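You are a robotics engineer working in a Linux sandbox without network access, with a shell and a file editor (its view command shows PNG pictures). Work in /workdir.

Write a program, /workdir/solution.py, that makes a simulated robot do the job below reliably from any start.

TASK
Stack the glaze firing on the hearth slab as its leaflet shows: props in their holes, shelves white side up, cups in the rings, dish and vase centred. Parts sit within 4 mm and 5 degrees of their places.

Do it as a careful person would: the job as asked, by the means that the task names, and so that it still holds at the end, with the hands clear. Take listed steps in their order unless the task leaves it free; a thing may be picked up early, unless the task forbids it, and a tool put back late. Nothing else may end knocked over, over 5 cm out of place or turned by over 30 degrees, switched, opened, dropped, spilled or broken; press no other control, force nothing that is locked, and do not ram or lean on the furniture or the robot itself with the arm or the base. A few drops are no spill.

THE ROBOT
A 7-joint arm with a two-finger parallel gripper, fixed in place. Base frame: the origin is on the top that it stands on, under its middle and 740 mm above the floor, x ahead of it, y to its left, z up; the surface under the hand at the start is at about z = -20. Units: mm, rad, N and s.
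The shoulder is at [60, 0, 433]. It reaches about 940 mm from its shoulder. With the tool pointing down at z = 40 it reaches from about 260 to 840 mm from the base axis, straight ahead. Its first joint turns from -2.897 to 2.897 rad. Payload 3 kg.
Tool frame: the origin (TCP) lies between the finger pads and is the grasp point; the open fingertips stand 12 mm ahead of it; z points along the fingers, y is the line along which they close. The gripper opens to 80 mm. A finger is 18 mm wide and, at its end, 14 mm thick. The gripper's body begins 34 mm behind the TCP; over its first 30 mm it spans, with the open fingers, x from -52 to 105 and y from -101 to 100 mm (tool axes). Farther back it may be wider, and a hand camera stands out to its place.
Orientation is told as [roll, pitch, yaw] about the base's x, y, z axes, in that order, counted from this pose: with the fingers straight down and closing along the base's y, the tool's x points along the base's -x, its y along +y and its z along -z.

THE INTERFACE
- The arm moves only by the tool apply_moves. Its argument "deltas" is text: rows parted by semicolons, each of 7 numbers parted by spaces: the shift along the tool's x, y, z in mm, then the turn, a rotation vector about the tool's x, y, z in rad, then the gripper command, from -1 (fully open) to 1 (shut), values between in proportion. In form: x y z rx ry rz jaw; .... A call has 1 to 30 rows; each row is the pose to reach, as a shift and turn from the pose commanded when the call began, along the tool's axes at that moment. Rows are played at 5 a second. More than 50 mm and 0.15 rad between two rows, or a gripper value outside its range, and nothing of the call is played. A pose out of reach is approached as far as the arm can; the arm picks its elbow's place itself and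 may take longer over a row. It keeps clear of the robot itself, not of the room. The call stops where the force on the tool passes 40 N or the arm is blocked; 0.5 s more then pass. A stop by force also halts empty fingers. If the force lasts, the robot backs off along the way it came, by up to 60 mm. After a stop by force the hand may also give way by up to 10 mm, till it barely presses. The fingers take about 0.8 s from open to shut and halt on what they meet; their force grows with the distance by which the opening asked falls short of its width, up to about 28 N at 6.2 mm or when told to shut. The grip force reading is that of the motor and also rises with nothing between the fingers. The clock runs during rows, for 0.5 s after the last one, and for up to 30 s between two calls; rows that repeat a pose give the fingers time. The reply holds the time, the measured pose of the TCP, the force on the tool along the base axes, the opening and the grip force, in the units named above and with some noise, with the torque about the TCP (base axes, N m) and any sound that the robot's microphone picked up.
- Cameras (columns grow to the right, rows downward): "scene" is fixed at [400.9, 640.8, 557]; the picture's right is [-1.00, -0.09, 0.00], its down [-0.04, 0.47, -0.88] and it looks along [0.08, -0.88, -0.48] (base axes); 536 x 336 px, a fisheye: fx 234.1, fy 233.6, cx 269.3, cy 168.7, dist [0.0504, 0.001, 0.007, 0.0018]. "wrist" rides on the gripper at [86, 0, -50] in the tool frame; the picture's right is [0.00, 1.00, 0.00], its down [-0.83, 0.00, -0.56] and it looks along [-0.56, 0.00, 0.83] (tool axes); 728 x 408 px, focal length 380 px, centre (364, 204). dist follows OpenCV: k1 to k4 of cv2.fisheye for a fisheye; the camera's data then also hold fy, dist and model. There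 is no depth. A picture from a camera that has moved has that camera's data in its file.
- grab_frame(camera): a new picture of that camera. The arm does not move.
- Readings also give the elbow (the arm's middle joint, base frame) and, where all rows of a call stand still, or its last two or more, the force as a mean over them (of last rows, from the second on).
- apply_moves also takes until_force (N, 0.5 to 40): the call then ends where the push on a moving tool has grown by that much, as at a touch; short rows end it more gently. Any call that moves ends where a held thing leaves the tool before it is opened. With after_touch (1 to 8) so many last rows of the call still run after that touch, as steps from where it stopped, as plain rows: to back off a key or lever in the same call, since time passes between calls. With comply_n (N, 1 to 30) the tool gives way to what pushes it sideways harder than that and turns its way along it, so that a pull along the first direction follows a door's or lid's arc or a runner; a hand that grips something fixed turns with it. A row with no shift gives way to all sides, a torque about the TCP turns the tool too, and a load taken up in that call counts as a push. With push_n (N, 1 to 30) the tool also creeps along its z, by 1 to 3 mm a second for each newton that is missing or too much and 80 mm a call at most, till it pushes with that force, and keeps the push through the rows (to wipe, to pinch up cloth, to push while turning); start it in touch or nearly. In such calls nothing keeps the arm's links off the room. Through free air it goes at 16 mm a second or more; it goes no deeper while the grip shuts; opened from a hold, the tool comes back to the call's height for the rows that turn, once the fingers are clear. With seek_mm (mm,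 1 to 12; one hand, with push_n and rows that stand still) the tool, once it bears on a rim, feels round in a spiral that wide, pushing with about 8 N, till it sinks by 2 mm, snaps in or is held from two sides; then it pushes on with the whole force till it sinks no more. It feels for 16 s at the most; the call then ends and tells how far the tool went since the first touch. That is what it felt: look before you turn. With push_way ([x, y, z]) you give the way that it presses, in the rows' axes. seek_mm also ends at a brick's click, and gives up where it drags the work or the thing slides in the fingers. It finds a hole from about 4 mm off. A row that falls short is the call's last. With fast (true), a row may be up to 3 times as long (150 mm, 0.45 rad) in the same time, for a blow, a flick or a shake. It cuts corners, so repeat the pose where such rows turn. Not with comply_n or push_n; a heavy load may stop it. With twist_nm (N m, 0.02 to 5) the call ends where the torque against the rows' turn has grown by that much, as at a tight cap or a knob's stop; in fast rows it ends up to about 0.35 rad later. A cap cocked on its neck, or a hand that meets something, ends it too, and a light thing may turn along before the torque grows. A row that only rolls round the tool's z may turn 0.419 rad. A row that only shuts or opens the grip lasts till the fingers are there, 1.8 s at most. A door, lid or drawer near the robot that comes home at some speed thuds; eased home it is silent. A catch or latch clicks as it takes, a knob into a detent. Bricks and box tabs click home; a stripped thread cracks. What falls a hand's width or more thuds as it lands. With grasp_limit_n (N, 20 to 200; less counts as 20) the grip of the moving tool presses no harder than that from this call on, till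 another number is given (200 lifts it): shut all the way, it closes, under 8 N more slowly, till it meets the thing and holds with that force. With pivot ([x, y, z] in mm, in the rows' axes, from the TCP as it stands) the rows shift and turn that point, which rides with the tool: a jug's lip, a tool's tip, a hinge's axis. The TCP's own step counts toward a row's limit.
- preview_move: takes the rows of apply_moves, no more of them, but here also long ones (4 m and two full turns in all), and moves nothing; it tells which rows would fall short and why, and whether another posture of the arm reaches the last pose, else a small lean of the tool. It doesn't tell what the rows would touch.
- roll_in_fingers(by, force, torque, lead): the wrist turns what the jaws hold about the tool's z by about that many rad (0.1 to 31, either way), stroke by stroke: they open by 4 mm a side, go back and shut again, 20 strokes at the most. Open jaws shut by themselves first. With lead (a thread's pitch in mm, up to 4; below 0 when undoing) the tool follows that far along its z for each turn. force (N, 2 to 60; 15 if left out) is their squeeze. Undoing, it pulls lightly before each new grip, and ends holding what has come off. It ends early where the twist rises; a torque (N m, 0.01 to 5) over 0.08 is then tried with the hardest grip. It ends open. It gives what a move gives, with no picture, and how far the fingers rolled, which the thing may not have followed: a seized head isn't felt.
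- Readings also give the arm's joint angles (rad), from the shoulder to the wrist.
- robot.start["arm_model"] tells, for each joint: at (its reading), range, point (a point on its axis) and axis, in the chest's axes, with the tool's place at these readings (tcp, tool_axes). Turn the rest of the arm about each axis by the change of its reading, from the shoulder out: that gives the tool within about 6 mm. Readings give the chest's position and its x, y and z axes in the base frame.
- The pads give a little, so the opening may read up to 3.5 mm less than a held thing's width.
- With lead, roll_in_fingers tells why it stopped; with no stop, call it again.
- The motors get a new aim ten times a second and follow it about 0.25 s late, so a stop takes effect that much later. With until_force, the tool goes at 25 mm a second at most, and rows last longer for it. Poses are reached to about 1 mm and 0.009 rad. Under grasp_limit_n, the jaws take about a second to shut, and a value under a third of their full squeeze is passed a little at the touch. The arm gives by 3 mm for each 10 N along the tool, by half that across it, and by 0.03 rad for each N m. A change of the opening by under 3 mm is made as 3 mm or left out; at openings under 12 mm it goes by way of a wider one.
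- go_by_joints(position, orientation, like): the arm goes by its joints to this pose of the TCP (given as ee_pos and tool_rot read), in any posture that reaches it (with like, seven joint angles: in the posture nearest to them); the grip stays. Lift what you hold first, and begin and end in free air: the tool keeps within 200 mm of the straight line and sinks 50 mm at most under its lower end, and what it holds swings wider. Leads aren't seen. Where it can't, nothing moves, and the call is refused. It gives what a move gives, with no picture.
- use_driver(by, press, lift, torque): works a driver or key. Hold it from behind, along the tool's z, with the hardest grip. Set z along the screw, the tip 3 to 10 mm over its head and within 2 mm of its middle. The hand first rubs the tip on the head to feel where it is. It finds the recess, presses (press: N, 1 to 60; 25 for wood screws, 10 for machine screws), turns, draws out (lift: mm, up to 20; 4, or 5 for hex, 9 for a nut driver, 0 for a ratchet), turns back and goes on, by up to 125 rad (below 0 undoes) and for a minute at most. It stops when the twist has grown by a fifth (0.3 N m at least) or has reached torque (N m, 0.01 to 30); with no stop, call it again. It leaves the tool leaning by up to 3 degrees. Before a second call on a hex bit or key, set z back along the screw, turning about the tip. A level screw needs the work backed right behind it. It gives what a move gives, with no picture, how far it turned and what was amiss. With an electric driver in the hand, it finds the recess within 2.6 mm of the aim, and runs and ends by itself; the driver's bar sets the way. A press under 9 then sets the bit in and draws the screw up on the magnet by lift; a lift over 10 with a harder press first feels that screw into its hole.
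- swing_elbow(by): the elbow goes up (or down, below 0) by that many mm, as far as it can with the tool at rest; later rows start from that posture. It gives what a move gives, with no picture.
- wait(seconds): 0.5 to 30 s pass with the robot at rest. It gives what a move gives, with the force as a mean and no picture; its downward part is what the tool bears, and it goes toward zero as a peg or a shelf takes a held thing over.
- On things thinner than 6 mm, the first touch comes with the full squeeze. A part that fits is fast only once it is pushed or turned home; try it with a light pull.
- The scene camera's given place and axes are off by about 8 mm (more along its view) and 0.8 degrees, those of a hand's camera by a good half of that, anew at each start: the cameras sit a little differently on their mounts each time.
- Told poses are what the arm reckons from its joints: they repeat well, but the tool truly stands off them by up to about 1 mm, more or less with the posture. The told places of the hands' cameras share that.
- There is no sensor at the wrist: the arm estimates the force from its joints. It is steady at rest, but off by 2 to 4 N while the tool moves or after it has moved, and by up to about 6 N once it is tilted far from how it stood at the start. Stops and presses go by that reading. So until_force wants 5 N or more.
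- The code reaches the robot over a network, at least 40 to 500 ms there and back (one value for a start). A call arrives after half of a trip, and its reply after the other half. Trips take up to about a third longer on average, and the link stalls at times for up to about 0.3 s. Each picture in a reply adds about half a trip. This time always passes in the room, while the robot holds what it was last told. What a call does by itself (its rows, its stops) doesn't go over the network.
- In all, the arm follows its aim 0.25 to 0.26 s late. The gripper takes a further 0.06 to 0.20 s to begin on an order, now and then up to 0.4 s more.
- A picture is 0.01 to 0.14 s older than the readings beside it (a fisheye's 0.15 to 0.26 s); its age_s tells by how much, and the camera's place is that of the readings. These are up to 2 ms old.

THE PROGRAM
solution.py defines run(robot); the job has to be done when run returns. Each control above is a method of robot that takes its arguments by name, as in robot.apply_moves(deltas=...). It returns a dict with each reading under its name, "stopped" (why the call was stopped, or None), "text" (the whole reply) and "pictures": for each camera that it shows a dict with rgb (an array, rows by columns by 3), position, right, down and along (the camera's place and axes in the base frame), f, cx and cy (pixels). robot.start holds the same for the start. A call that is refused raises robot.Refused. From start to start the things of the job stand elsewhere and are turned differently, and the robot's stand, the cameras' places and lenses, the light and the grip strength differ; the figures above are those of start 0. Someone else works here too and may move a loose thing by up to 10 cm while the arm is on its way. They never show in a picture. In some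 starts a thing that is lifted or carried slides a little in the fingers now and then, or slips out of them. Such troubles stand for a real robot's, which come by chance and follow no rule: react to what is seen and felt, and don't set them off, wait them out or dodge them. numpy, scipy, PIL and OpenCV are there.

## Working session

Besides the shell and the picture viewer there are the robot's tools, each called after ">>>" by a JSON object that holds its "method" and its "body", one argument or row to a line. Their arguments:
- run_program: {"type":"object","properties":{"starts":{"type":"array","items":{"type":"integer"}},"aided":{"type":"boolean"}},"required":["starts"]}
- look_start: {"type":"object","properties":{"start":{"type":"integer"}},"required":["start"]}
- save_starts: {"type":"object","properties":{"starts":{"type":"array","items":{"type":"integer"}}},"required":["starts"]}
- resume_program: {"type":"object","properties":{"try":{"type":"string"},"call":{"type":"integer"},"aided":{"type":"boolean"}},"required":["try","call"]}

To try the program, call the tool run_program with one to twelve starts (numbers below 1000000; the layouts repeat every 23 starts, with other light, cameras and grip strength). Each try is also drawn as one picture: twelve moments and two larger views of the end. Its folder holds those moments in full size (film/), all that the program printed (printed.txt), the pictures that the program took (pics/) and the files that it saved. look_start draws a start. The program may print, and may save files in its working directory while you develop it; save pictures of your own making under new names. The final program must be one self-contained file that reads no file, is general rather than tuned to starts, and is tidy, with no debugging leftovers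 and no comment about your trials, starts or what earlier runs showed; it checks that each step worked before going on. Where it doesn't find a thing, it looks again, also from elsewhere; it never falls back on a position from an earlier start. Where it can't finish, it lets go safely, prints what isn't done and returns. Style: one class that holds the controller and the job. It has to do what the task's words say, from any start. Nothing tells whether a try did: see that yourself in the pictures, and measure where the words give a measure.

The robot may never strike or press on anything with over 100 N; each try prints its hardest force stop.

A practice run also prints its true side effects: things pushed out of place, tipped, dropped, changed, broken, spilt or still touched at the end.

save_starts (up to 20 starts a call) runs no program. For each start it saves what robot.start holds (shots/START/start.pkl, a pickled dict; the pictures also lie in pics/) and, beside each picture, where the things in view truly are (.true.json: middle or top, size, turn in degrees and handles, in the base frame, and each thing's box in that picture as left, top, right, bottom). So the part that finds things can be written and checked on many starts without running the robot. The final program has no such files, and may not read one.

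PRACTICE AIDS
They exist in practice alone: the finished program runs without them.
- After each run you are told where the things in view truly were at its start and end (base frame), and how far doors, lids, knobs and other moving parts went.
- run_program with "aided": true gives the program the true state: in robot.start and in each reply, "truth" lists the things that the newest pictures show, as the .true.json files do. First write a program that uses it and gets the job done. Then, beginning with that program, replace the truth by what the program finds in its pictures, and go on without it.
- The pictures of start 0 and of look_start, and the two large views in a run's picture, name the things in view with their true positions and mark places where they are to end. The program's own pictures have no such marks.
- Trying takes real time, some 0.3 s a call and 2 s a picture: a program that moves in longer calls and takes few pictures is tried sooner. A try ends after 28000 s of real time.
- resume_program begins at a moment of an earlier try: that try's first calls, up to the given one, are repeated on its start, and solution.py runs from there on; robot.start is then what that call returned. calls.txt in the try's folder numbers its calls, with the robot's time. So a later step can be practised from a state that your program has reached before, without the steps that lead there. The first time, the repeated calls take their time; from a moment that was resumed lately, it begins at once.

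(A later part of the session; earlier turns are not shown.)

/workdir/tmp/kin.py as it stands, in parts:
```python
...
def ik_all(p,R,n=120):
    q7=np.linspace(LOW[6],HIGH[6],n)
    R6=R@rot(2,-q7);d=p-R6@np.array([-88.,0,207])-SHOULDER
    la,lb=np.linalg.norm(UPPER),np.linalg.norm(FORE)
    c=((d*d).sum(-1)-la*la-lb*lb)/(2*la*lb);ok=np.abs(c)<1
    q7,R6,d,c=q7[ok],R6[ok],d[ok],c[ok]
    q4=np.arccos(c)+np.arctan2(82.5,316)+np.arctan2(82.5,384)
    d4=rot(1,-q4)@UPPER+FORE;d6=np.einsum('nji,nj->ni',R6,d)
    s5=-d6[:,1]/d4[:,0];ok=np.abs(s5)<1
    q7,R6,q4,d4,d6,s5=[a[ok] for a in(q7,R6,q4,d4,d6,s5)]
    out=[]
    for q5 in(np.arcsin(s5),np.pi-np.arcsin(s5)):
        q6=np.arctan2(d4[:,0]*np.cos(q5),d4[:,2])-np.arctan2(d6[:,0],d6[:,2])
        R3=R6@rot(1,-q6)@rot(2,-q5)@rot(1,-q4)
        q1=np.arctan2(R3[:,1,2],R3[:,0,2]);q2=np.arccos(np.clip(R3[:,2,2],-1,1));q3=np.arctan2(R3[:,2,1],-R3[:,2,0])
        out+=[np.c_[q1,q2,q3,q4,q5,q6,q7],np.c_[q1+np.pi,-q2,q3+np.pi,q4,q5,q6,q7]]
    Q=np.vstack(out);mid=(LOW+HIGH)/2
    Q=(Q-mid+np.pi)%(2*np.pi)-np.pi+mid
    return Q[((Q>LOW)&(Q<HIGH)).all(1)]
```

View /workdir/tmp/m1.png

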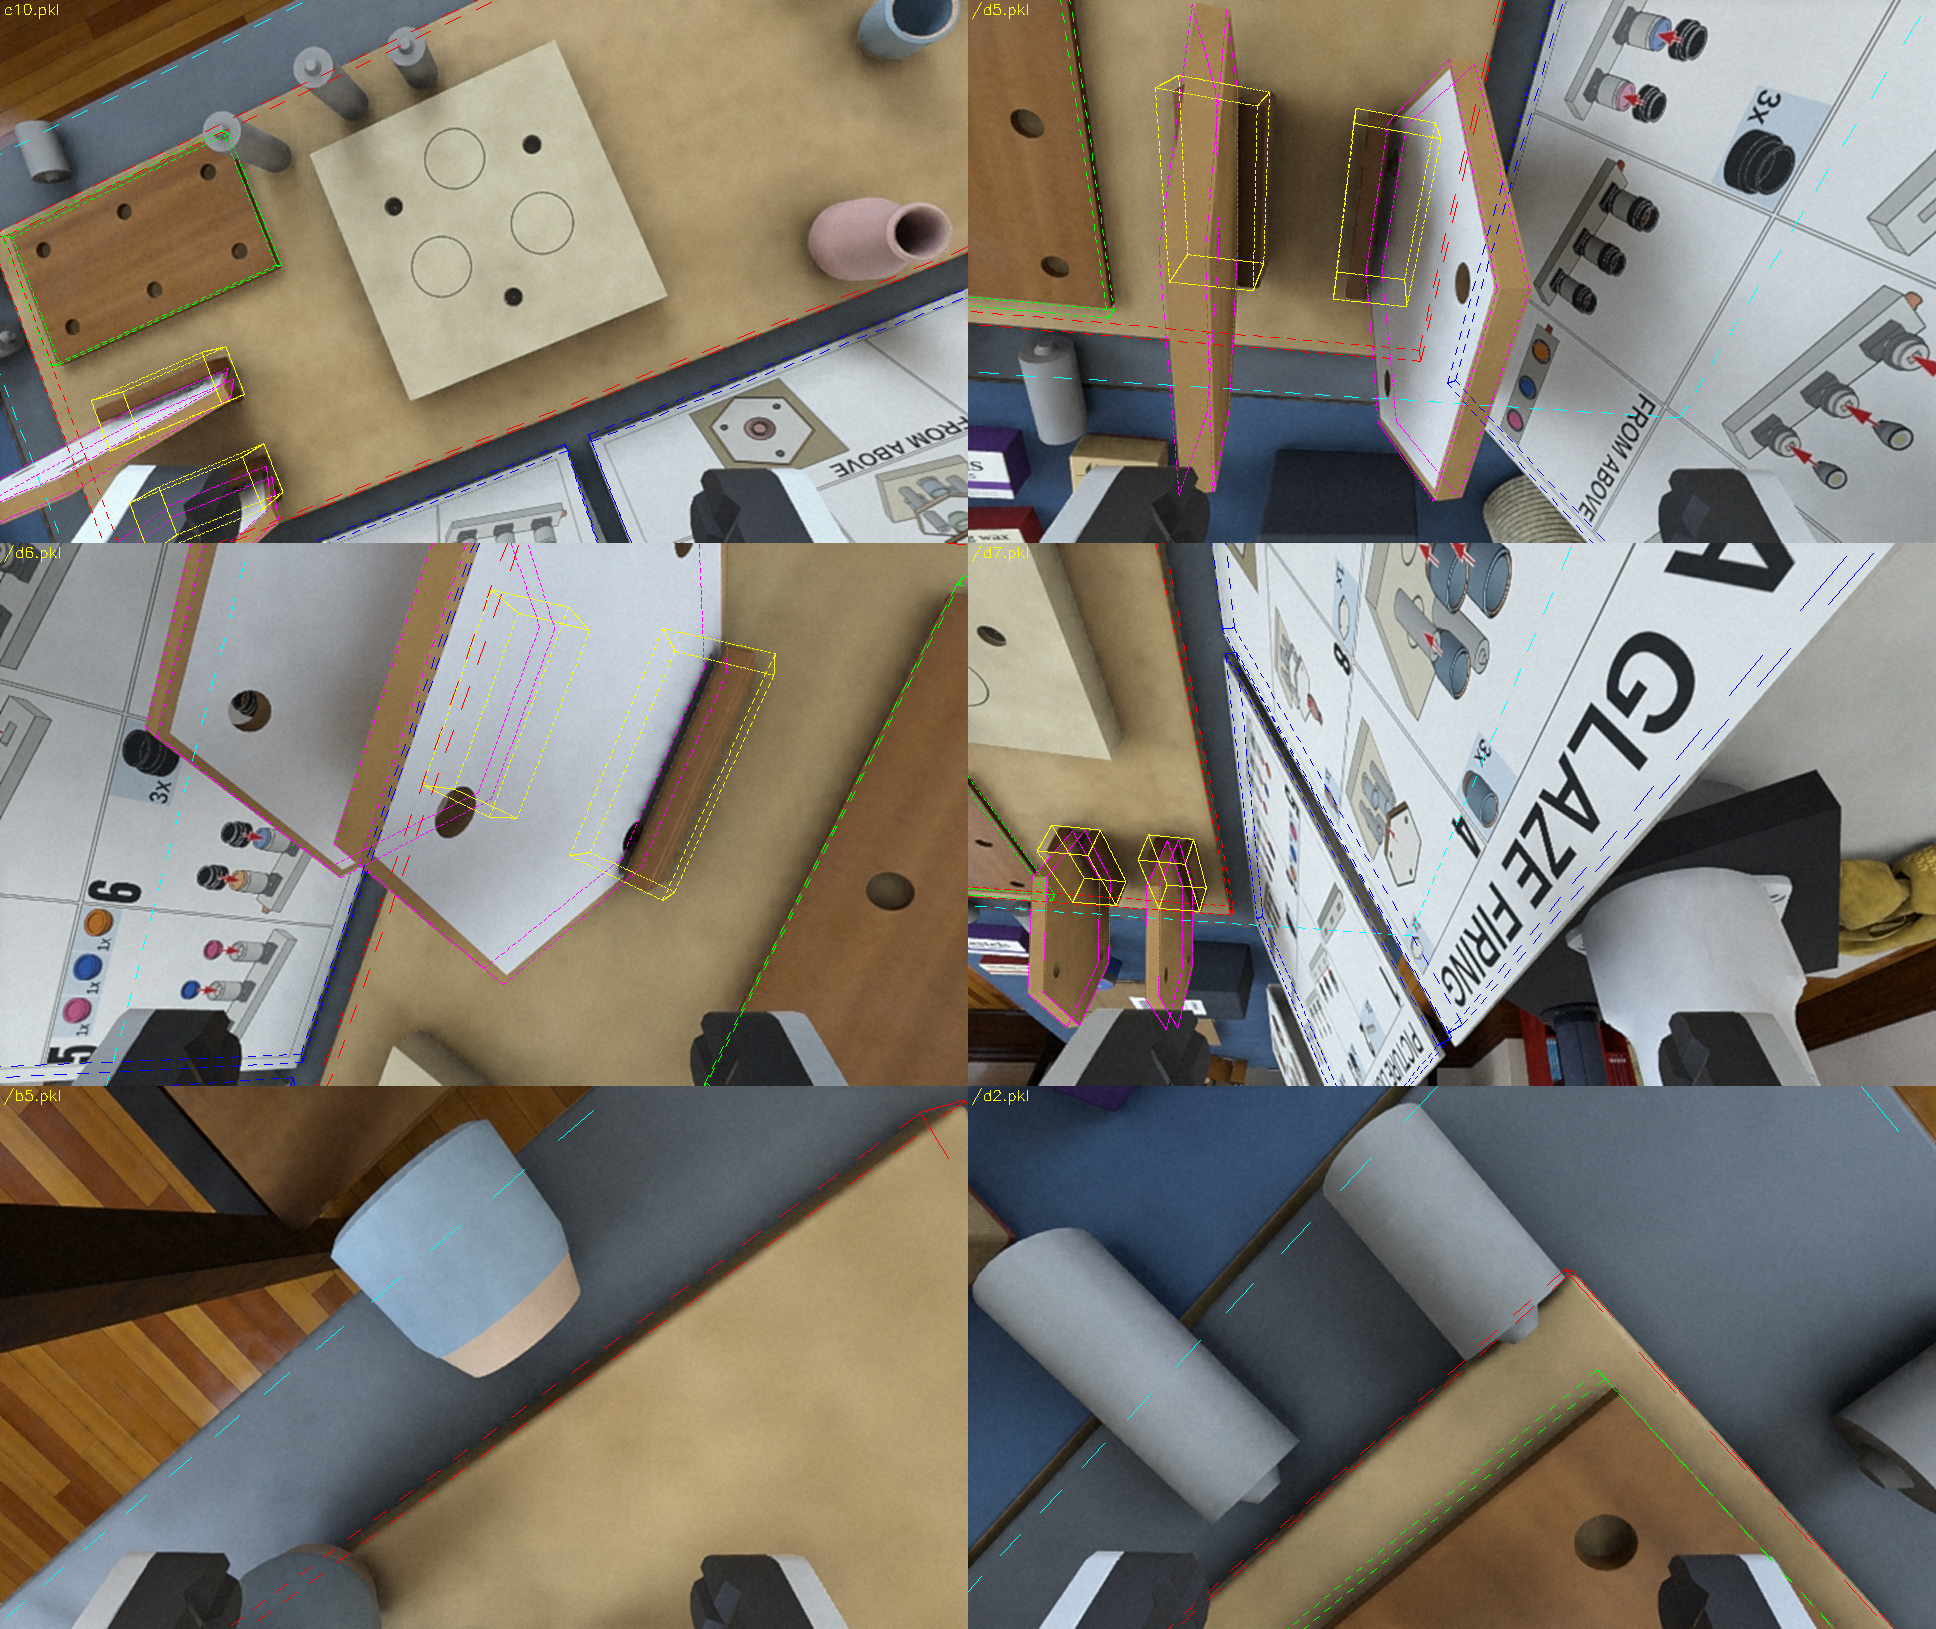

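```bash
mkdir -p /workdir/src; cd /workdir; cat > src/p0_head.py <<'E'
"""Stacks a glaze firing on the hearth slab, in the order that its leaflet shows.

The hand camera is calibrated on the slab's rings and holes, and the parts are found by
fitting their outlines to several pictures. Every grasp and set-down is planned against a
model of the arm and the bench, and is looked at again before the job goes on.

Units are mm and rad. A pose is a position and a matrix whose columns are its axes. The
board's frame has x along the board towards the shelf racks and y towards the leaflet.
"""
import itertools
from types import SimpleNamespace as Record

import cv2
import numpy as np
from scipy import ndimage
from scipy.spatial.transform import Rotation

UP = np.array([0.0, 0.0, 1.0])
DEG = np.pi / 180

E
cat > src/p1_geom.py <<'E'
# ---------------------------------------------------------------- geometry


def norm(v):
    return np.linalg.norm(v, axis=-1)


def unit(v):
    return v / np.maximum(norm(v), 1e-9)[..., None]


def rot(axis, angle):
    """Rotation matrices about the x, y or z axis (0, 1, 2)."""
    c, s = np.cos(angle), np.sin(angle)
    i, j = (axis + 1) % 3, (axis + 2) % 3
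    R = np.zeros(np.shape(angle) + (3, 3))
    R[..., axis, axis] = 1
    R[..., i, i], R[..., j, j], R[..., j, i], R[..., i, j] = c, c, s, -s
    return R


def turn(vector):
    return Rotation.from_rotvec(vector).as_matrix()


def turn_of(R):
    return Rotation.from_matrix(R).as_rotvec()


def frame_along(axis):
    """Axes whose z is the given direction and whose x is level."""
    z = unit(np.asarray(axis, float))
    x = unit(np.cross(UP, z)) if abs(z[2]) < 0.99999 else np.array([1.0, 0, 0])
    x = unit(x - z * (x @ z))
    return np.column_stack([x, np.cross(z, x), z])


def heading(angle):
    return np.stack([np.cos(angle), np.sin(angle), np.zeros(np.shape(angle))], -1)


def tilt_of(axis):
    return np.arccos(np.clip(axis[..., 2], -1, 1))


def body(kind, pos, R, **more):
    return Record(kind=kind, pos=np.array(pos, float), R=np.array(R, float), **more)


def to_world(frame, points):
    return np.asarray(points, float) @ frame.R.T + frame.pos


def to_local(frame, points):
    return (np.asarray(points, float) - frame.pos) @ frame.R


def carried(frame, thing):
    """A thing given in a frame's axes, in the axes that this frame is given in."""
    return body(thing.kind, to_world(frame, thing.pos), frame.R @ thing.R)


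def relative(frame, thing):
    return body(thing.kind, to_local(frame, thing.pos), frame.R.T @ thing.R)


# ---------------------------------------------------------------- the kit and its bench

TABLE_Z, BOARD_Z, HOLDER_Z, SLAB_Z = -20.0, -8.0, 0.0, 17.0
SLAB_HALF, PEG = 100.0, 4.0
HOLE_RADIUS, RING_RADIUS, SHELF_FLAT, SHELF_HALF = 7.0, 22.1, 79.6, 5.0
HOLES = 64.0 * heading(np.radians([90, 210, 330]))
RINGS = 46.0 * heading(np.radians([30, 150, 270]))
RACK_X, RACK_YS, RACK_TILT = 285.0, (48.0, 133.0), 80 * DEG


def prop_profile(length):
    return [(0, 0), (3.5, 0), (6, PEG), (13.5, PEG), (13.5, length - PEG), (6, length - PEG),
            (3.5, length), (0, length)]


def centred(profile):
    profile = np.array(profile, float)
    return profile - [0, profile[:, 1].max() / 2]


# The round parts as (radius, height) from the middle of the foot over the rim, about their middle.
PROFILES = {
    "tall": centred(prop_profile(78)),
    "short": centred(prop_profile(53)),
    "cup": centred([(0, 0), (15, 0), (21.3, 14), (22.3, 38.7), (19.5, 40), (17.5, 40), (17, 30)]),
    "dish": centred([(0, 0), (19, 0), (27.5, 12), (29, 28.7), (26, 30), (24, 30), (23, 20)]),
    "vase": centred([(0, 0), (19, 0), (27, 15), (26.5, 40), (15.5, 65), (17.3, 80.7), (14.5, 82),
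                     (13, 82), (12, 72)]),
}
PROPS = ("tall", "short")
HALF = {kind: profile[:, 1].max() for kind, profile in PROFILES.items()}
COUNTS = {"tall": 3, "short": 3, "cup": 3, "dish": 1, "vase": 1, "shelf": 2}


def radius_at(kind, height):
    """The outer radius of a round part at a height along its axis."""
    profile = PROFILES[kind]
    wall = profile[1:np.argmax(profile[:, 1]) + 1]
    return np.interp(height, wall[:, 1] + 1e-6 * np.arange(len(wall)), wall[:, 0])


def block(frame, low, high, name="furniture"):
    low, high = np.array(low, float), np.array(high, float)
    return body("block", to_world(frame, (low + high) / 2), frame.R, half=(high - low) / 2, name=name)


def furniture(board, slab):
    """The slab and all that stands fixed on and beside the bench, as blocks."""
    leaflet = body("frame", to_world(board, [0, 186, TABLE_Z]), board.R @ rot(0, -30 * DEG))
    return [
        block(board, [-456, -252, -200], [1200, 420, TABLE_Z], "table"),
        block(board, [-400, -160, -60], [400, 160, BOARD_Z], "board"),
        block(board, [165, -150, -60], [376, -32, HOLDER_Z], "holder"),
        block(slab, [-SLAB_HALF, -SLAB_HALF, -80], [SLAB_HALF, SLAB_HALF, 0], "slab"),
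        *[block(board, [RACK_X - 50, y - 33, -60], [RACK_X + 50, y + 6, 22], "rack") for y in RACK_YS],
        block(leaflet, [-435, 0, 0], [435, 30, 308], "leaflet"),
        block(board, [498, -190, -60], [700, 0, 8], "boxes"),
        block(board, [500, 45, -60], [700, 180, 58], "feeder"),
        block(board, [520, 180, -60], [1200, 420, 130], "twine"),
        block(board, [-1500, -300, -200], [-520, 1200, 400], "workbench"),
    ]


def distance(thing, points):
    """The signed distance from points to a block, a shelf or a round part."""
    p = to_local(thing, points)
    if thing.kind == "block":
        d = np.abs(p) - thing.half
        return norm(np.maximum(d, 0)) + np.minimum(d.max(-1), 0)
    x, y, z = np.abs(p[..., 0]), np.abs(p[..., 1]), p[..., 2]
    if thing.kind == "shelf":
        out, over = np.maximum(x, 0.5 * x + 0.866 * y) - SHELF_FLAT, np.abs(z) - SHELF_HALF
    elif thing.kind in PROPS:
        peg = np.hypot(np.maximum(np.hypot(x, y) - 4, 0), np.maximum(np.abs(z) - HALF[thing.kind], 0))
        out, over = np.hypot(x, y) - 13.5, np.abs(z) - HALF[thing.kind] + PEG
        return np.minimum(peg, np.hypot(np.maximum(out, 0), np.maximum(over, 0))
                          + np.minimum(np.maximum(out, over), 0))
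    else:
        out, over = np.hypot(x, y) - radius_at(thing.kind, z), np.abs(z) - HALF[thing.kind]
    return np.hypot(np.maximum(out, 0), np.maximum(over, 0)) + np.minimum(np.maximum(out, over), 0)


def skin(thing):
    """Points that cover a part's surface."""
    if thing.kind == "shelf":
        corners = SHELF_FLAT / 0.866 * heading((30 + 60 * np.arange(7)) * DEG)
        rim = np.concatenate([np.linspace(a, b, 7)[:-1] for a, b in zip(corners, corners[1:])])
        local = np.concatenate([rim + SHELF_HALF * UP, rim - SHELF_HALF * UP, rim[::2] * 0.65, rim[::6] * 0.3])
    else:
        half = HALF[thing.kind] - (PEG if thing.kind in PROPS else 0)
        circle = heading(np.arange(12) * 30 * DEG)
        heights = np.linspace(0.01 - half, half - 0.01, int(half / 8) + 2)
        local = np.concatenate([circle * radius_at(thing.kind, h) + h * UP for h in heights]
                               + [np.outer([-1, 1], UP) * HALF[thing.kind]])
    return to_world(thing, local)


# ---------------------------------------------------------------- the arm

SHOULDER = np.array([60.0, 0.0, 433.0])
UPPER_ARM, FOREARM, WRIST = np.array([[82.5, 0, 316], [-82.5, 0, 384], [-88, 0, 207]])
JOINT_LOW = np.array([-2.0, -1.2, -2.8, 0.16, -2.8, -0.52, -3.58])
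JOINT_HIGH = np.array([2.8, 1.67, 2.8, 2.9, 2.8, 3.05, 2.02])
TOOL_DOWN = np.diag([-1.0, 1.0, -1.0])
CAMERA_AT = np.array([86.0, 0.0, -50.0])
CAMERA_AXES = rot(1, -34.25 * DEG) @ rot(2, 90 * DEG)


def balls(xs, ys, zs, radius):
    return [(x, y, z, radius) for x in xs for y in ys for z in zs]


# Balls (x, y, z, radius) that cover the links, each in its own frame, and the hand in the tool's.
LINK_BALLS = [np.array(link, float) for link in (
    balls([0], [0, 55], [0], 57) + [(-40, 25, -50, 58), (-82, 0, -100, 58), (-82, 0, -190, 60)],
    [(0, -55, 0, 57), (-40, -25, 45, 58), (-82, 0, 100, 58)],
    [(0, 0, -220, 58), (0, 25, -180, 52), (0, 70, -130, 40), (0, 85, -70, 42), (0, 75, 0, 57)],
    [(0, 0, 0, 54), (-45, 0, 0, 52), (-88, 0, -35, 52), (-88, 0, 10, 50)])]
HAND_BALLS = np.array(
    balls([-9, 9], np.linspace(-91, 91, 14), [-44], 10) + balls([-12, 12], np.linspace(-87, 87, 10), [-60], 14)
    + balls([-13, 13], np.linspace(-86, 86, 8), [-79], 16) + balls([0], [55, 75, 94], [-99], 12)
    + [(0, 0, -108, 36), (0, 0, -138, 48)] + balls([-24, 24], [-52, -78], [-123], 23)
    + balls([-40], [-7, 7], [-55, -76], 15) + [(95, 0, -63, 21), (70, 0, -78, 10), (48, 0, -88, 10)], float)
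FINGER_BALLS = np.array([(x, y, z, 3) for x in (-6.5, 0, 6.5) for y, z in (
    (3, 9), (11, 9), (3, -2), (13, 1), (16, -6), (20, -14), (23, -22), (23, -31), (5, -14))], float)


def chain(q):
    """The frames (origin, axes) of the upper arm, forearm, forearm's end, wrist and tool."""
    R3 = rot(2, q[..., 0]) @ rot(1, q[..., 1]) @ rot(2, q[..., 2])
    R4 = R3 @ rot(1, q[..., 3])
    R5 = R4 @ rot(2, q[..., 4])
    R6 = R5 @ rot(1, q[..., 5])
    elbow = SHOULDER + R3 @ UPPER_ARM
    wrist = elbow + R4 @ FOREARM
    return (elbow, R3), (elbow, R4), (wrist, R5), (wrist, R6), (wrist + R6 @ WRIST, R6 @ rot(2, q[..., 6]))


def tool_at(q):
    return body("tool", *chain(q)[-1])


def postures(tool):
    """The arm's postures that give a pose of the tool, one for each of many angles of the last joint."""
    q7 = np.linspace(JOINT_LOW[6], JOINT_HIGH[6], 140)
    R6 = tool.R @ rot(2, -q7)
    span = tool.pos - R6 @ WRIST - SHOULDER
    upper, fore = norm(UPPER_ARM), norm(FOREARM)
    bend = (norm(span) ** 2 - upper ** 2 - fore ** 2) / (2 * upper * fore)
    q4 = np.arccos(np.clip(bend, -1, 1)) + np.arctan2(82.5, 316) + np.arctan2(82.5, 384)
    in4, in6 = rot(1, -q4) @ UPPER_ARM + FOREARM, np.einsum("nji,nj->ni", R6, span)
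    sine = -in6[:, 1] / in4[:, 0]
    ok = (np.abs(bend) < 1) & (np.abs(sine) < 1)
    q7, R6, q4, in4, in6, sine = (a[ok] for a in (q7, R6, q4, in4, in6, sine))
    found = []
    for q5 in (np.arcsin(sine), np.pi - np.arcsin(sine)):
        q6 = np.arctan2(in4[:, 0] * np.cos(q5), in4[:, 2]) - np.arctan2(in6[:, 0], in6[:, 2])
        R3 = R6 @ rot(1, -q6) @ rot(2, -q5) @ rot(1, -q4)
        q1, q3 = np.arctan2(R3[:, 1, 2], R3[:, 0, 2]), np.arctan2(R3[:, 2, 1], -R3[:, 2, 0])
        q2 = tilt_of(R3[:, :, 2])
        found += [np.c_[q1, q2, q3, q4, q5, q6, q7], np.c_[q1 + np.pi, -q2, q3 + np.pi, q4, q5, q6, q7]]
    middle = (JOINT_LOW + JOINT_HIGH) / 2
    q = (np.vstack(found) - middle + np.pi) % (2 * np.pi) - np.pi + middle
    return q[within_limits(q) & (np.abs(q[:, 2]) < 1.9)]


def within_limits(q):
    return ((q > JOINT_LOW) & (q < JOINT_HIGH)).all(-1)


def follow(q, tool):
    """The posture that the least joint motion from q gives for a nearby pose, or None."""
    for _ in range(25):
        (elbow, R3), (_, R4), (wrist, R5), _, (tcp, R) = chain(q)
        miss = np.r_[tool.pos - tcp, 200 * turn_of(tool.R @ R.T)]
        if norm(miss) < 0.05:
            return q if within_limits(q) else None
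        axes = np.array([UP, heading(q[0] + np.pi / 2), R3[:, 2], R3[:, 1], R4[:, 2], R5[:, 1], R[:, 2]])
        pivots = np.array([SHOULDER, SHOULDER, SHOULDER, elbow, wrist, wrist, tcp])
        J = np.hstack([np.cross(axes, tcp - pivots), 200 * axes]).T
        step = J.T @ np.linalg.solve(J @ J.T + 4 * np.eye(6), miss)
        q = q + step * min(1, 0.15 / np.abs(step).max())
    return None


def hand_balls(opening, load=None):
    """The balls of the hand and its fingers, with the surface of a load given in the tool's axes."""
    finger = FINGER_BALLS + [0, opening / 2, 0, 0]
    parts = [HAND_BALLS, finger, finger * [1, -1, 1, 1]]
    if load is not None:
        parts.append(np.pad(skin(load), ((0, 0), (0, 1))))
    return np.vstack(parts)


def gap(pos, R, cover, obstacles):
    """For each of many poses, how far its balls keep from the obstacles (60 mm at the most)."""
    points = pos[..., None, :] + cover[:, :3] @ np.swapaxes(R, -1, -2)
    shape = points.shape[:-2]
    points = points.reshape(-1, len(cover), 3)
    middles = points.mean(1)
    extent = (norm(cover[:, :3] - cover[:, :3].mean(0)) + cover[:, 3]).max()
    least = np.full(len(points), 60.0)
    for thing in obstacles:
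        near = distance(thing, middles) - extent < least
        if near.any():
            least[near] = np.minimum(least[near], (distance(thing, points[near]) - cover[:, 3]).min(1))
    return least.reshape(shape)


def arm_gap(q, obstacles):
    return np.min([gap(o, R, cover, obstacles) for (o, R), cover in zip(chain(q), LINK_BALLS)], 0)


E
cat > tmp/t7.py <<'E'
exec(open('src/p0_head.py').read()+open('src/p1_geom.py').read())
print(CAMERA_AXES.round(4))
U=np.array([-1,1,0])/2**.5;V=np.array([1,1,0])/2**.5
for u,v in[(-200,560),(-150,610),(-250,610),(-50,610),(50,610),(-200,610),(-100,660),(-200,660)]:
    board=body('f',u*U+v*V,rot(2,135*DEG));slab=body('f',board.pos+[0,0,17],board.R)
    W0=furniture(board,slab)+[body('tall',to_world(slab,h+[0,0,35]),np.eye(3)) for h in HOLES]+[body('cup',to_world(slab,h+[0,0,20]),np.eye(3)) for h in RINGS]
    sh=carried(board,body('shelf',[285,133,71],rot(0,80*DEG)@rot(2,-90*DEG)))
    for lvl,z in((1,75),(2,130)):
      W=W0+([sh] if lvl==1 else [body('shelf',to_world(slab,[0,0,75]),slab.R)]+[body('short',to_world(slab,h+[0,0,102.5]),np.eye(3)) for h in HOLES])
      line=''
      for phi in(0,15,30,45,120,135,150,165,180):
        res=None
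        for t in range(0,36,2):
          for sgn in(1,-1):
            d=heading(phi*DEG);rho=92*np.cos((phi%60-30)*DEG)-22
            far=(HOLES@d).min();ax=np.cross(d,UP);Rt=turn(ax*t*DEG);piv=d*far+[0,0,z-5]
            p=piv+Rt@(d*rho+[0,0,z]-piv)+[0,0,13.5*np.sin(t*DEG)]
            Rz_=-d;y=sgn*UP;R=Rt@np.column_stack([np.cross(y,Rz_),y,Rz_])
            T=carried(slab,body('tool',p,R))
            g=gap(T.pos,T.R,hand_balls(18),W)
            if g<3: continue
            Q=postures(T)
            if len(Q) and arm_gap(Q,W).max()>8: res=(t,sgn);break
          if res:break
        line+=' %d:%s'%(phi,res)
      print(u,v,lvl,line)
E
time python3 tmp/t7.py
```

```text
[[ 0.     -0.8266 -0.5628]
 [ 1.      0.      0.    ]
 [ 0.     -0.5628  0.8266]]
-200 560 1  0:(10, 1) 15:(10, 1) 30:(20, 1) 45:(10, 1) 120:(18, 1) 135:(10, 1) 150:(10, 1) 165:(6, 1) 180:(8, 1)
-200 560 2  0:(0, 1) 15:(0, 1) 30:(0, 1) 45:(2, 1) 120:(12, 1) 135:(2, 1) 150:(0, 1) 165:(0, 1) 180:(0, 1)
-150 610 1  0:(12, 1) 15:(12, 1) 30:(20, 1) 45:(10, 1) 120:(18, 1) 135:(10, 1) 150:(10, 1) 165:(6, 1) 180:(8, 1)
-150 610 2  0:(0, 1) 15:(0, 1) 30:(0, 1) 45:(2, 1) 120:(12, 1) 135:(2, 1) 150:(0, 1) 165:(0, 1) 180:(0, 1)
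-250 610 1  0:(12, 1) 15:(12, 1) 30:(20, 1) 45:(10, 1) 120:(18, 1) 135:(10, 1) 150:(10, 1) 165:(6, 1) 180:(10, 1)
-250 610 2  0:(0, 1) 15:(0, 1) 30:(0, 1) 45:(2, 1) 120:(12, 1) 135:(2, 1) 150:(0, 1) 165:(0, 1) 180:(2, 1)
-50 610 1  0:(12, 1) 15:(12, 1) 30:(20, 1) 45:(10, 1) 120:(18, 1) 135:(10, 1) 150:(10, 1) 165:(6, 1) 180:(8, 1)
-50 610 2  0:(0, 1) 15:(0, 1) 30:(0, 1) 45:(2, 1) 120:(12, 1) 135:(2, 1) 150:(0, 1) 165:(0, 1) 180:(0, 1)
50 610 1  0:(14, 1) 15:(14, 1) 30:(20, 1) 45:(10, 1) 120:(18, 1) 135:(10, 1) 150:(10, 1) 165:(6, 1) 180:(8, 1)
50 610 2  0:(0, 1) 15:(0, 1) 30:(0, 1) 45:(4, 1) 120:(12, 1) 135:(2, 1) 150:(0, 1) 165:(0, 1) 180:(0, 1)
-200 610 1  0:(12, 1) 15:(12, 1) 30:(20, 1) 45:(10, 1) 120:(18, 1) 135:(10, 1) 150:(10, 1) 165:(6, 1) 180:(8, 1)
-200 610 2  0:(0, 1) 15:(0, 1) 30:(0, 1) 45:(2, 1) 120:(12, 1) 135:(2, 1) 150:(0, 1) 165:(0, 1) 180:(0, 1)
-100 660 1  0:(14, 1) 15:(14, 1) 30:(20, 1) 45:(10, 1) 120:(18, 1) 135:(10, 1) 150:(10, 1) 165:(6, 1) 180:(8, 1)
-100 660 2  0:(0, 1) 15:(0, 1) 30:(0, 1) 45:(2, 1) 120:(12, 1) 135:(2, 1) 150:(0, 1) 165:(0, 1) 180:(0, 1)
-200 660 1  0:(14, 1) 15:(14, 1) 30:(20, 1) 45:(10, 1) 120:(18, 1) 135:(10, 1) 150:(10, 1) 165:(6, 1) 180:(12, 1)
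-200 660 2  0:(0, 1) 15:(0, 1) 30:(0, 1) 45:(2, 1) 120:(12, 1) 135:(2, 1) 150:(0, 1) 165:(0, 1) 180:(4, 1)
real	0m1.760s
user	0m1.870s
sys	0m0.020s
```

```bash
cd /workdir; ls; ls src tmp runs; cat src/p0_head.py; cat src/p1_geom.py
```

```text
pics
runs
shots
solution.py
src
start0
tmp
runs:
002_start1
004_start1
005_start1
006_start1
007_start1
008_start1
009_start1

src:
p0_head.py
p1_geom.py

tmp:
base.py
cal.py
cal1.pkl
coll.py
dump.py
kin.py
lay.png
lay.py
m1.png
m2.png
mont.py
t1.py
t2.py
t3.py
t4.py
t5.py
t6.py
t7.py
"""Stacks a glaze firing on the hearth slab, in the order that its leaflet shows.

The hand camera is calibrated on the slab's rings and holes, and the parts are found by
fitting their outlines to several pictures. Every grasp and set-down is planned against a
model of the arm and the bench, and is looked at again before the job goes on.

Units are mm and rad. A pose is a position and a matrix whose columns are its axes. The
board's frame has x along the board towards the shelf racks and y towards the leaflet.
"""
import itertools
from types import SimpleNamespace as Record

import cv2
import numpy as np
from scipy import ndimage
from scipy.spatial.transform import Rotation

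UP = np.array([0.0, 0.0, 1.0])
DEG = np.pi / 180

# ---------------------------------------------------------------- geometry


def norm(v):
    return np.linalg.norm(v, axis=-1)


def unit(v):
    return v / np.maximum(norm(v), 1e-9)[..., None]


def rot(axis, angle):
    """Rotation matrices about the x, y or z axis (0, 1, 2)."""
    c, s = np.cos(angle), np.sin(angle)
    i, j = (axis + 1) % 3, (axis + 2) % 3
    R = np.zeros(np.shape(angle) + (3, 3))
    R[..., axis, axis] = 1
    R[..., i, i], R[..., j, j], R[..., j, i], R[..., i, j] = c, c, s, -s
    return R


def turn(vector):
    return Rotation.from_rotvec(vector).as_matrix()


def turn_of(R):
    return Rotation.from_matrix(R).as_rotvec()


def frame_along(axis):
    """Axes whose z is the given direction and whose x is level."""
    z = unit(np.asarray(axis, float))
    x = unit(np.cross(UP, z)) if abs(z[2]) < 0.99999 else np.array([1.0, 0, 0])
    x = unit(x - z * (x @ z))
    return np.column_stack([x, np.cross(z, x), z])


def heading(angle):
    return np.stack([np.cos(angle), np.sin(angle), np.zeros(np.shape(angle))], -1)


def tilt_of(axis):
    return np.arccos(np.clip(axis[..., 2], -1, 1))


def body(kind, pos, R, **more):
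    return Record(kind=kind, pos=np.array(pos, float), R=np.array(R, float), **more)


def to_world(frame, points):
    return np.asarray(points, float) @ frame.R.T + frame.pos


def to_local(frame, points):
    return (np.asarray(points, float) - frame.pos) @ frame.R


def carried(frame, thing):
    """A thing given in a frame's axes, in the axes that this frame is given in."""
    return body(thing.kind, to_world(frame, thing.pos), frame.R @ thing.R)


def relative(frame, thing):
    return body(thing.kind, to_local(frame, thing.pos), frame.R.T @ thing.R)


# ---------------------------------------------------------------- the kit and its bench

TABLE_Z, BOARD_Z, HOLDER_Z, SLAB_Z = -20.0, -8.0, 0.0, 17.0
SLAB_HALF, PEG = 100.0, 4.0
HOLE_RADIUS, RING_RADIUS, SHELF_FLAT, SHELF_HALF = 7.0, 22.1, 79.6, 5.0
HOLES = 64.0 * heading(np.radians([90, 210, 330]))
RINGS = 46.0 * heading(np.radians([30, 150, 270]))
RACK_X, RACK_YS, RACK_TILT = 285.0, (48.0, 133.0), 80 * DEG


def prop_profile(length):
    return [(0, 0), (3.5, 0), (6, PEG), (13.5, PEG), (13.5, length - PEG), (6, length - PEG),
            (3.5, length), (0, length)]


def centred(profile):
    profile = np.array(profile, float)
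    return profile - [0, profile[:, 1].max() / 2]


# The round parts as (radius, height) from the middle of the foot over the rim, about their middle.
PROFILES = {
    "tall": centred(prop_profile(78)),
    "short": centred(prop_profile(53)),
    "cup": centred([(0, 0), (15, 0), (21.3, 14), (22.3, 38.7), (19.5, 40), (17.5, 40), (17, 30)]),
    "dish": centred([(0, 0), (19, 0), (27.5, 12), (29, 28.7), (26, 30), (24, 30), (23, 20)]),
    "vase": centred([(0, 0), (19, 0), (27, 15), (26.5, 40), (15.5, 65), (17.3, 80.7), (14.5, 82),
                     (13, 82), (12, 72)]),
}
PROPS = ("tall", "short")
HALF = {kind: profile[:, 1].max() for kind, profile in PROFILES.items()}
COUNTS = {"tall": 3, "short": 3, "cup": 3, "dish": 1, "vase": 1, "shelf": 2}


def radius_at(kind, height):
    """The outer radius of a round part at a height along its axis."""
    profile = PROFILES[kind]
    wall = profile[1:np.argmax(profile[:, 1]) + 1]
    return np.interp(height, wall[:, 1] + 1e-6 * np.arange(len(wall)), wall[:, 0])


def block(frame, low, high, name="furniture"):
    low, high = np.array(low, float), np.array(high, float)
    return body("block", to_world(frame, (low + high) / 2), frame.R, half=(high - low) / 2, name=name)


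def furniture(board, slab):
    """The slab and all that stands fixed on and beside the bench, as blocks."""
    leaflet = body("frame", to_world(board, [0, 186, TABLE_Z]), board.R @ rot(0, -30 * DEG))
    return [
        block(board, [-456, -252, -200], [1200, 420, TABLE_Z], "table"),
        block(board, [-400, -160, -60], [400, 160, BOARD_Z], "board"),
        block(board, [165, -150, -60], [376, -32, HOLDER_Z], "holder"),
        block(slab, [-SLAB_HALF, -SLAB_HALF, -80], [SLAB_HALF, SLAB_HALF, 0], "slab"),
        *[block(board, [RACK_X - 50, y - 33, -60], [RACK_X + 50, y + 6, 22], "rack") for y in RACK_YS],
        block(leaflet, [-435, 0, 0], [435, 30, 308], "leaflet"),
        block(board, [498, -190, -60], [700, 0, 8], "boxes"),
        block(board, [500, 45, -60], [700, 180, 58], "feeder"),
        block(board, [520, 180, -60], [1200, 420, 130], "twine"),
        block(board, [-1500, -300, -200], [-520, 1200, 400], "workbench"),
    ]


def distance(thing, points):
    """The signed distance from points to a block, a shelf or a round part."""
    p = to_local(thing, points)
    if thing.kind == "block":
        d = np.abs(p) - thing.half
        return norm(np.maximum(d, 0)) + np.minimum(d.max(-1), 0)
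    x, y, z = np.abs(p[..., 0]), np.abs(p[..., 1]), p[..., 2]
    if thing.kind == "shelf":
        out, over = np.maximum(x, 0.5 * x + 0.866 * y) - SHELF_FLAT, np.abs(z) - SHELF_HALF
    elif thing.kind in PROPS:
        peg = np.hypot(np.maximum(np.hypot(x, y) - 4, 0), np.maximum(np.abs(z) - HALF[thing.kind], 0))
        out, over = np.hypot(x, y) - 13.5, np.abs(z) - HALF[thing.kind] + PEG
        return np.minimum(peg, np.hypot(np.maximum(out, 0), np.maximum(over, 0))
                          + np.minimum(np.maximum(out, over), 0))
    else:
        out, over = np.hypot(x, y) - radius_at(thing.kind, z), np.abs(z) - HALF[thing.kind]
    return np.hypot(np.maximum(out, 0), np.maximum(over, 0)) + np.minimum(np.maximum(out, over), 0)


def skin(thing):
    """Points that cover a part's surface."""
    if thing.kind == "shelf":
        corners = SHELF_FLAT / 0.866 * heading((30 + 60 * np.arange(7)) * DEG)
        rim = np.concatenate([np.linspace(a, b, 7)[:-1] for a, b in zip(corners, corners[1:])])
        local = np.concatenate([rim + SHELF_HALF * UP, rim - SHELF_HALF * UP, rim[::2] * 0.65, rim[::6] * 0.3])
    else:
        half = HALF[thing.kind] - (PEG if thing.kind in PROPS else 0)
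        circle = heading(np.arange(12) * 30 * DEG)
        heights = np.linspace(0.01 - half, half - 0.01, int(half / 8) + 2)
        local = np.concatenate([circle * radius_at(thing.kind, h) + h * UP for h in heights]
                               + [np.outer([-1, 1], UP) * HALF[thing.kind]])
    return to_world(thing, local)


# ---------------------------------------------------------------- the arm

SHOULDER = np.array([60.0, 0.0, 433.0])
UPPER_ARM, FOREARM, WRIST = np.array([[82.5, 0, 316], [-82.5, 0, 384], [-88, 0, 207]])
JOINT_LOW = np.array([-2.0, -1.2, -2.8, 0.16, -2.8, -0.52, -3.58])
JOINT_HIGH = np.array([2.8, 1.67, 2.8, 2.9, 2.8, 3.05, 2.02])
TOOL_DOWN = np.diag([-1.0, 1.0, -1.0])
CAMERA_AT = np.array([86.0, 0.0, -50.0])
CAMERA_AXES = rot(1, -34.25 * DEG) @ rot(2, 90 * DEG)


def balls(xs, ys, zs, radius):
    return [(x, y, z, radius) for x in xs for y in ys for z in zs]


# Balls (x, y, z, radius) that cover the links, each in its own frame, and the hand in the tool's.
LINK_BALLS = [np.array(link, float) for link in (
    balls([0], [0, 55], [0], 57) + [(-40, 25, -50, 58), (-82, 0, -100, 58), (-82, 0, -190, 60)],
    [(0, -55, 0, 57), (-40, -25, 45, 58), (-82, 0, 100, 58)],
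    [(0, 0, -220, 58), (0, 25, -180, 52), (0, 70, -130, 40), (0, 85, -70, 42), (0, 75, 0, 57)],
    [(0, 0, 0, 54), (-45, 0, 0, 52), (-88, 0, -35, 52), (-88, 0, 10, 50)])]
HAND_BALLS = np.array(
    balls([-9, 9], np.linspace(-91, 91, 14), [-44], 10) + balls([-12, 12], np.linspace(-87, 87, 10), [-60], 14)
    + balls([-13, 13], np.linspace(-86, 86, 8), [-79], 16) + balls([0], [55, 75, 94], [-99], 12)
    + [(0, 0, -108, 36), (0, 0, -138, 48)] + balls([-24, 24], [-52, -78], [-123], 23)
    + balls([-40], [-7, 7], [-55, -76], 15) + [(95, 0, -63, 21), (70, 0, -78, 10), (48, 0, -88, 10)], float)
FINGER_BALLS = np.array([(x, y, z, 3) for x in (-6.5, 0, 6.5) for y, z in (
    (3, 9), (11, 9), (3, -2), (13, 1), (16, -6), (20, -14), (23, -22), (23, -31), (5, -14))], float)


def chain(q):
    """The frames (origin, axes) of the upper arm, forearm, forearm's end, wrist and tool."""
    R3 = rot(2, q[..., 0]) @ rot(1, q[..., 1]) @ rot(2, q[..., 2])
    R4 = R3 @ rot(1, q[..., 3])
    R5 = R4 @ rot(2, q[..., 4])
    R6 = R5 @ rot(1, q[..., 5])
    elbow = SHOULDER + R3 @ UPPER_ARM
    wrist = elbow + R4 @ FOREARM
    return (elbow, R3), (elbow, R4), (wrist, R5), (wrist, R6), (wrist + R6 @ WRIST, R6 @ rot(2, q[..., 6]))


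def tool_at(q):
    return body("tool", *chain(q)[-1])


def postures(tool):
    """The arm's postures that give a pose of the tool, one for each of many angles of the last joint."""
    q7 = np.linspace(JOINT_LOW[6], JOINT_HIGH[6], 140)
    R6 = tool.R @ rot(2, -q7)
    span = tool.pos - R6 @ WRIST - SHOULDER
    upper, fore = norm(UPPER_ARM), norm(FOREARM)
    bend = (norm(span) ** 2 - upper ** 2 - fore ** 2) / (2 * upper * fore)
    q4 = np.arccos(np.clip(bend, -1, 1)) + np.arctan2(82.5, 316) + np.arctan2(82.5, 384)
    in4, in6 = rot(1, -q4) @ UPPER_ARM + FOREARM, np.einsum("nji,nj->ni", R6, span)
    sine = -in6[:, 1] / in4[:, 0]
    ok = (np.abs(bend) < 1) & (np.abs(sine) < 1)
    q7, R6, q4, in4, in6, sine = (a[ok] for a in (q7, R6, q4, in4, in6, sine))
    found = []
    for q5 in (np.arcsin(sine), np.pi - np.arcsin(sine)):
        q6 = np.arctan2(in4[:, 0] * np.cos(q5), in4[:, 2]) - np.arctan2(in6[:, 0], in6[:, 2])
        R3 = R6 @ rot(1, -q6) @ rot(2, -q5) @ rot(1, -q4)
        q1, q3 = np.arctan2(R3[:, 1, 2], R3[:, 0, 2]), np.arctan2(R3[:, 2, 1], -R3[:, 2, 0])
        q2 = tilt_of(R3[:, :, 2])
        found += [np.c_[q1, q2, q3, q4, q5, q6, q7], np.c_[q1 + np.pi, -q2, q3 + np.pi, q4, q5, q6, q7]]
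    middle = (JOINT_LOW + JOINT_HIGH) / 2
    q = (np.vstack(found) - middle + np.pi) % (2 * np.pi) - np.pi + middle
    return q[within_limits(q) & (np.abs(q[:, 2]) < 1.9)]


def within_limits(q):
    return ((q > JOINT_LOW) & (q < JOINT_HIGH)).all(-1)


def follow(q, tool):
    """The posture that the least joint motion from q gives for a nearby pose, or None."""
    for _ in range(25):
        (elbow, R3), (_, R4), (wrist, R5), _, (tcp, R) = chain(q)
        miss = np.r_[tool.pos - tcp, 200 * turn_of(tool.R @ R.T)]
        if norm(miss) < 0.05:
            return q if within_limits(q) else None
        axes = np.array([UP, heading(q[0] + np.pi / 2), R3[:, 2], R3[:, 1], R4[:, 2], R5[:, 1], R[:, 2]])
        pivots = np.array([SHOULDER, SHOULDER, SHOULDER, elbow, wrist, wrist, tcp])
        J = np.hstack([np.cross(axes, tcp - pivots), 200 * axes]).T
        step = J.T @ np.linalg.solve(J @ J.T + 4 * np.eye(6), miss)
        q = q + step * min(1, 0.15 / np.abs(step).max())
    return None


def hand_balls(opening, load=None):
    """The balls of the hand and its fingers, with the surface of a load given in the tool's axes."""
    finger = FINGER_BALLS + [0, opening / 2, 0, 0]
    parts = [HAND_BALLS, finger, finger * [1, -1, 1, 1]]
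    if load is not None:
        parts.append(np.pad(skin(load), ((0, 0), (0, 1))))
    return np.vstack(parts)


def gap(pos, R, cover, obstacles):
    """For each of many poses, how far its balls keep from the obstacles (60 mm at the most)."""
    points = pos[..., None, :] + cover[:, :3] @ np.swapaxes(R, -1, -2)
    shape = points.shape[:-2]
    points = points.reshape(-1, len(cover), 3)
    middles = points.mean(1)
    extent = (norm(cover[:, :3] - cover[:, :3].mean(0)) + cover[:, 3]).max()
    least = np.full(len(points), 60.0)
    for thing in obstacles:
        near = distance(thing, middles) - extent < least
        if near.any():
            least[near] = np.minimum(least[near], (distance(thing, points[near]) - cover[:, 3]).min(1))
    return least.reshape(shape)


def arm_gap(q, obstacles):
    return np.min([gap(o, R, cover, obstacles) for (o, R), cover in zip(chain(q), LINK_BALLS)], 0)
```

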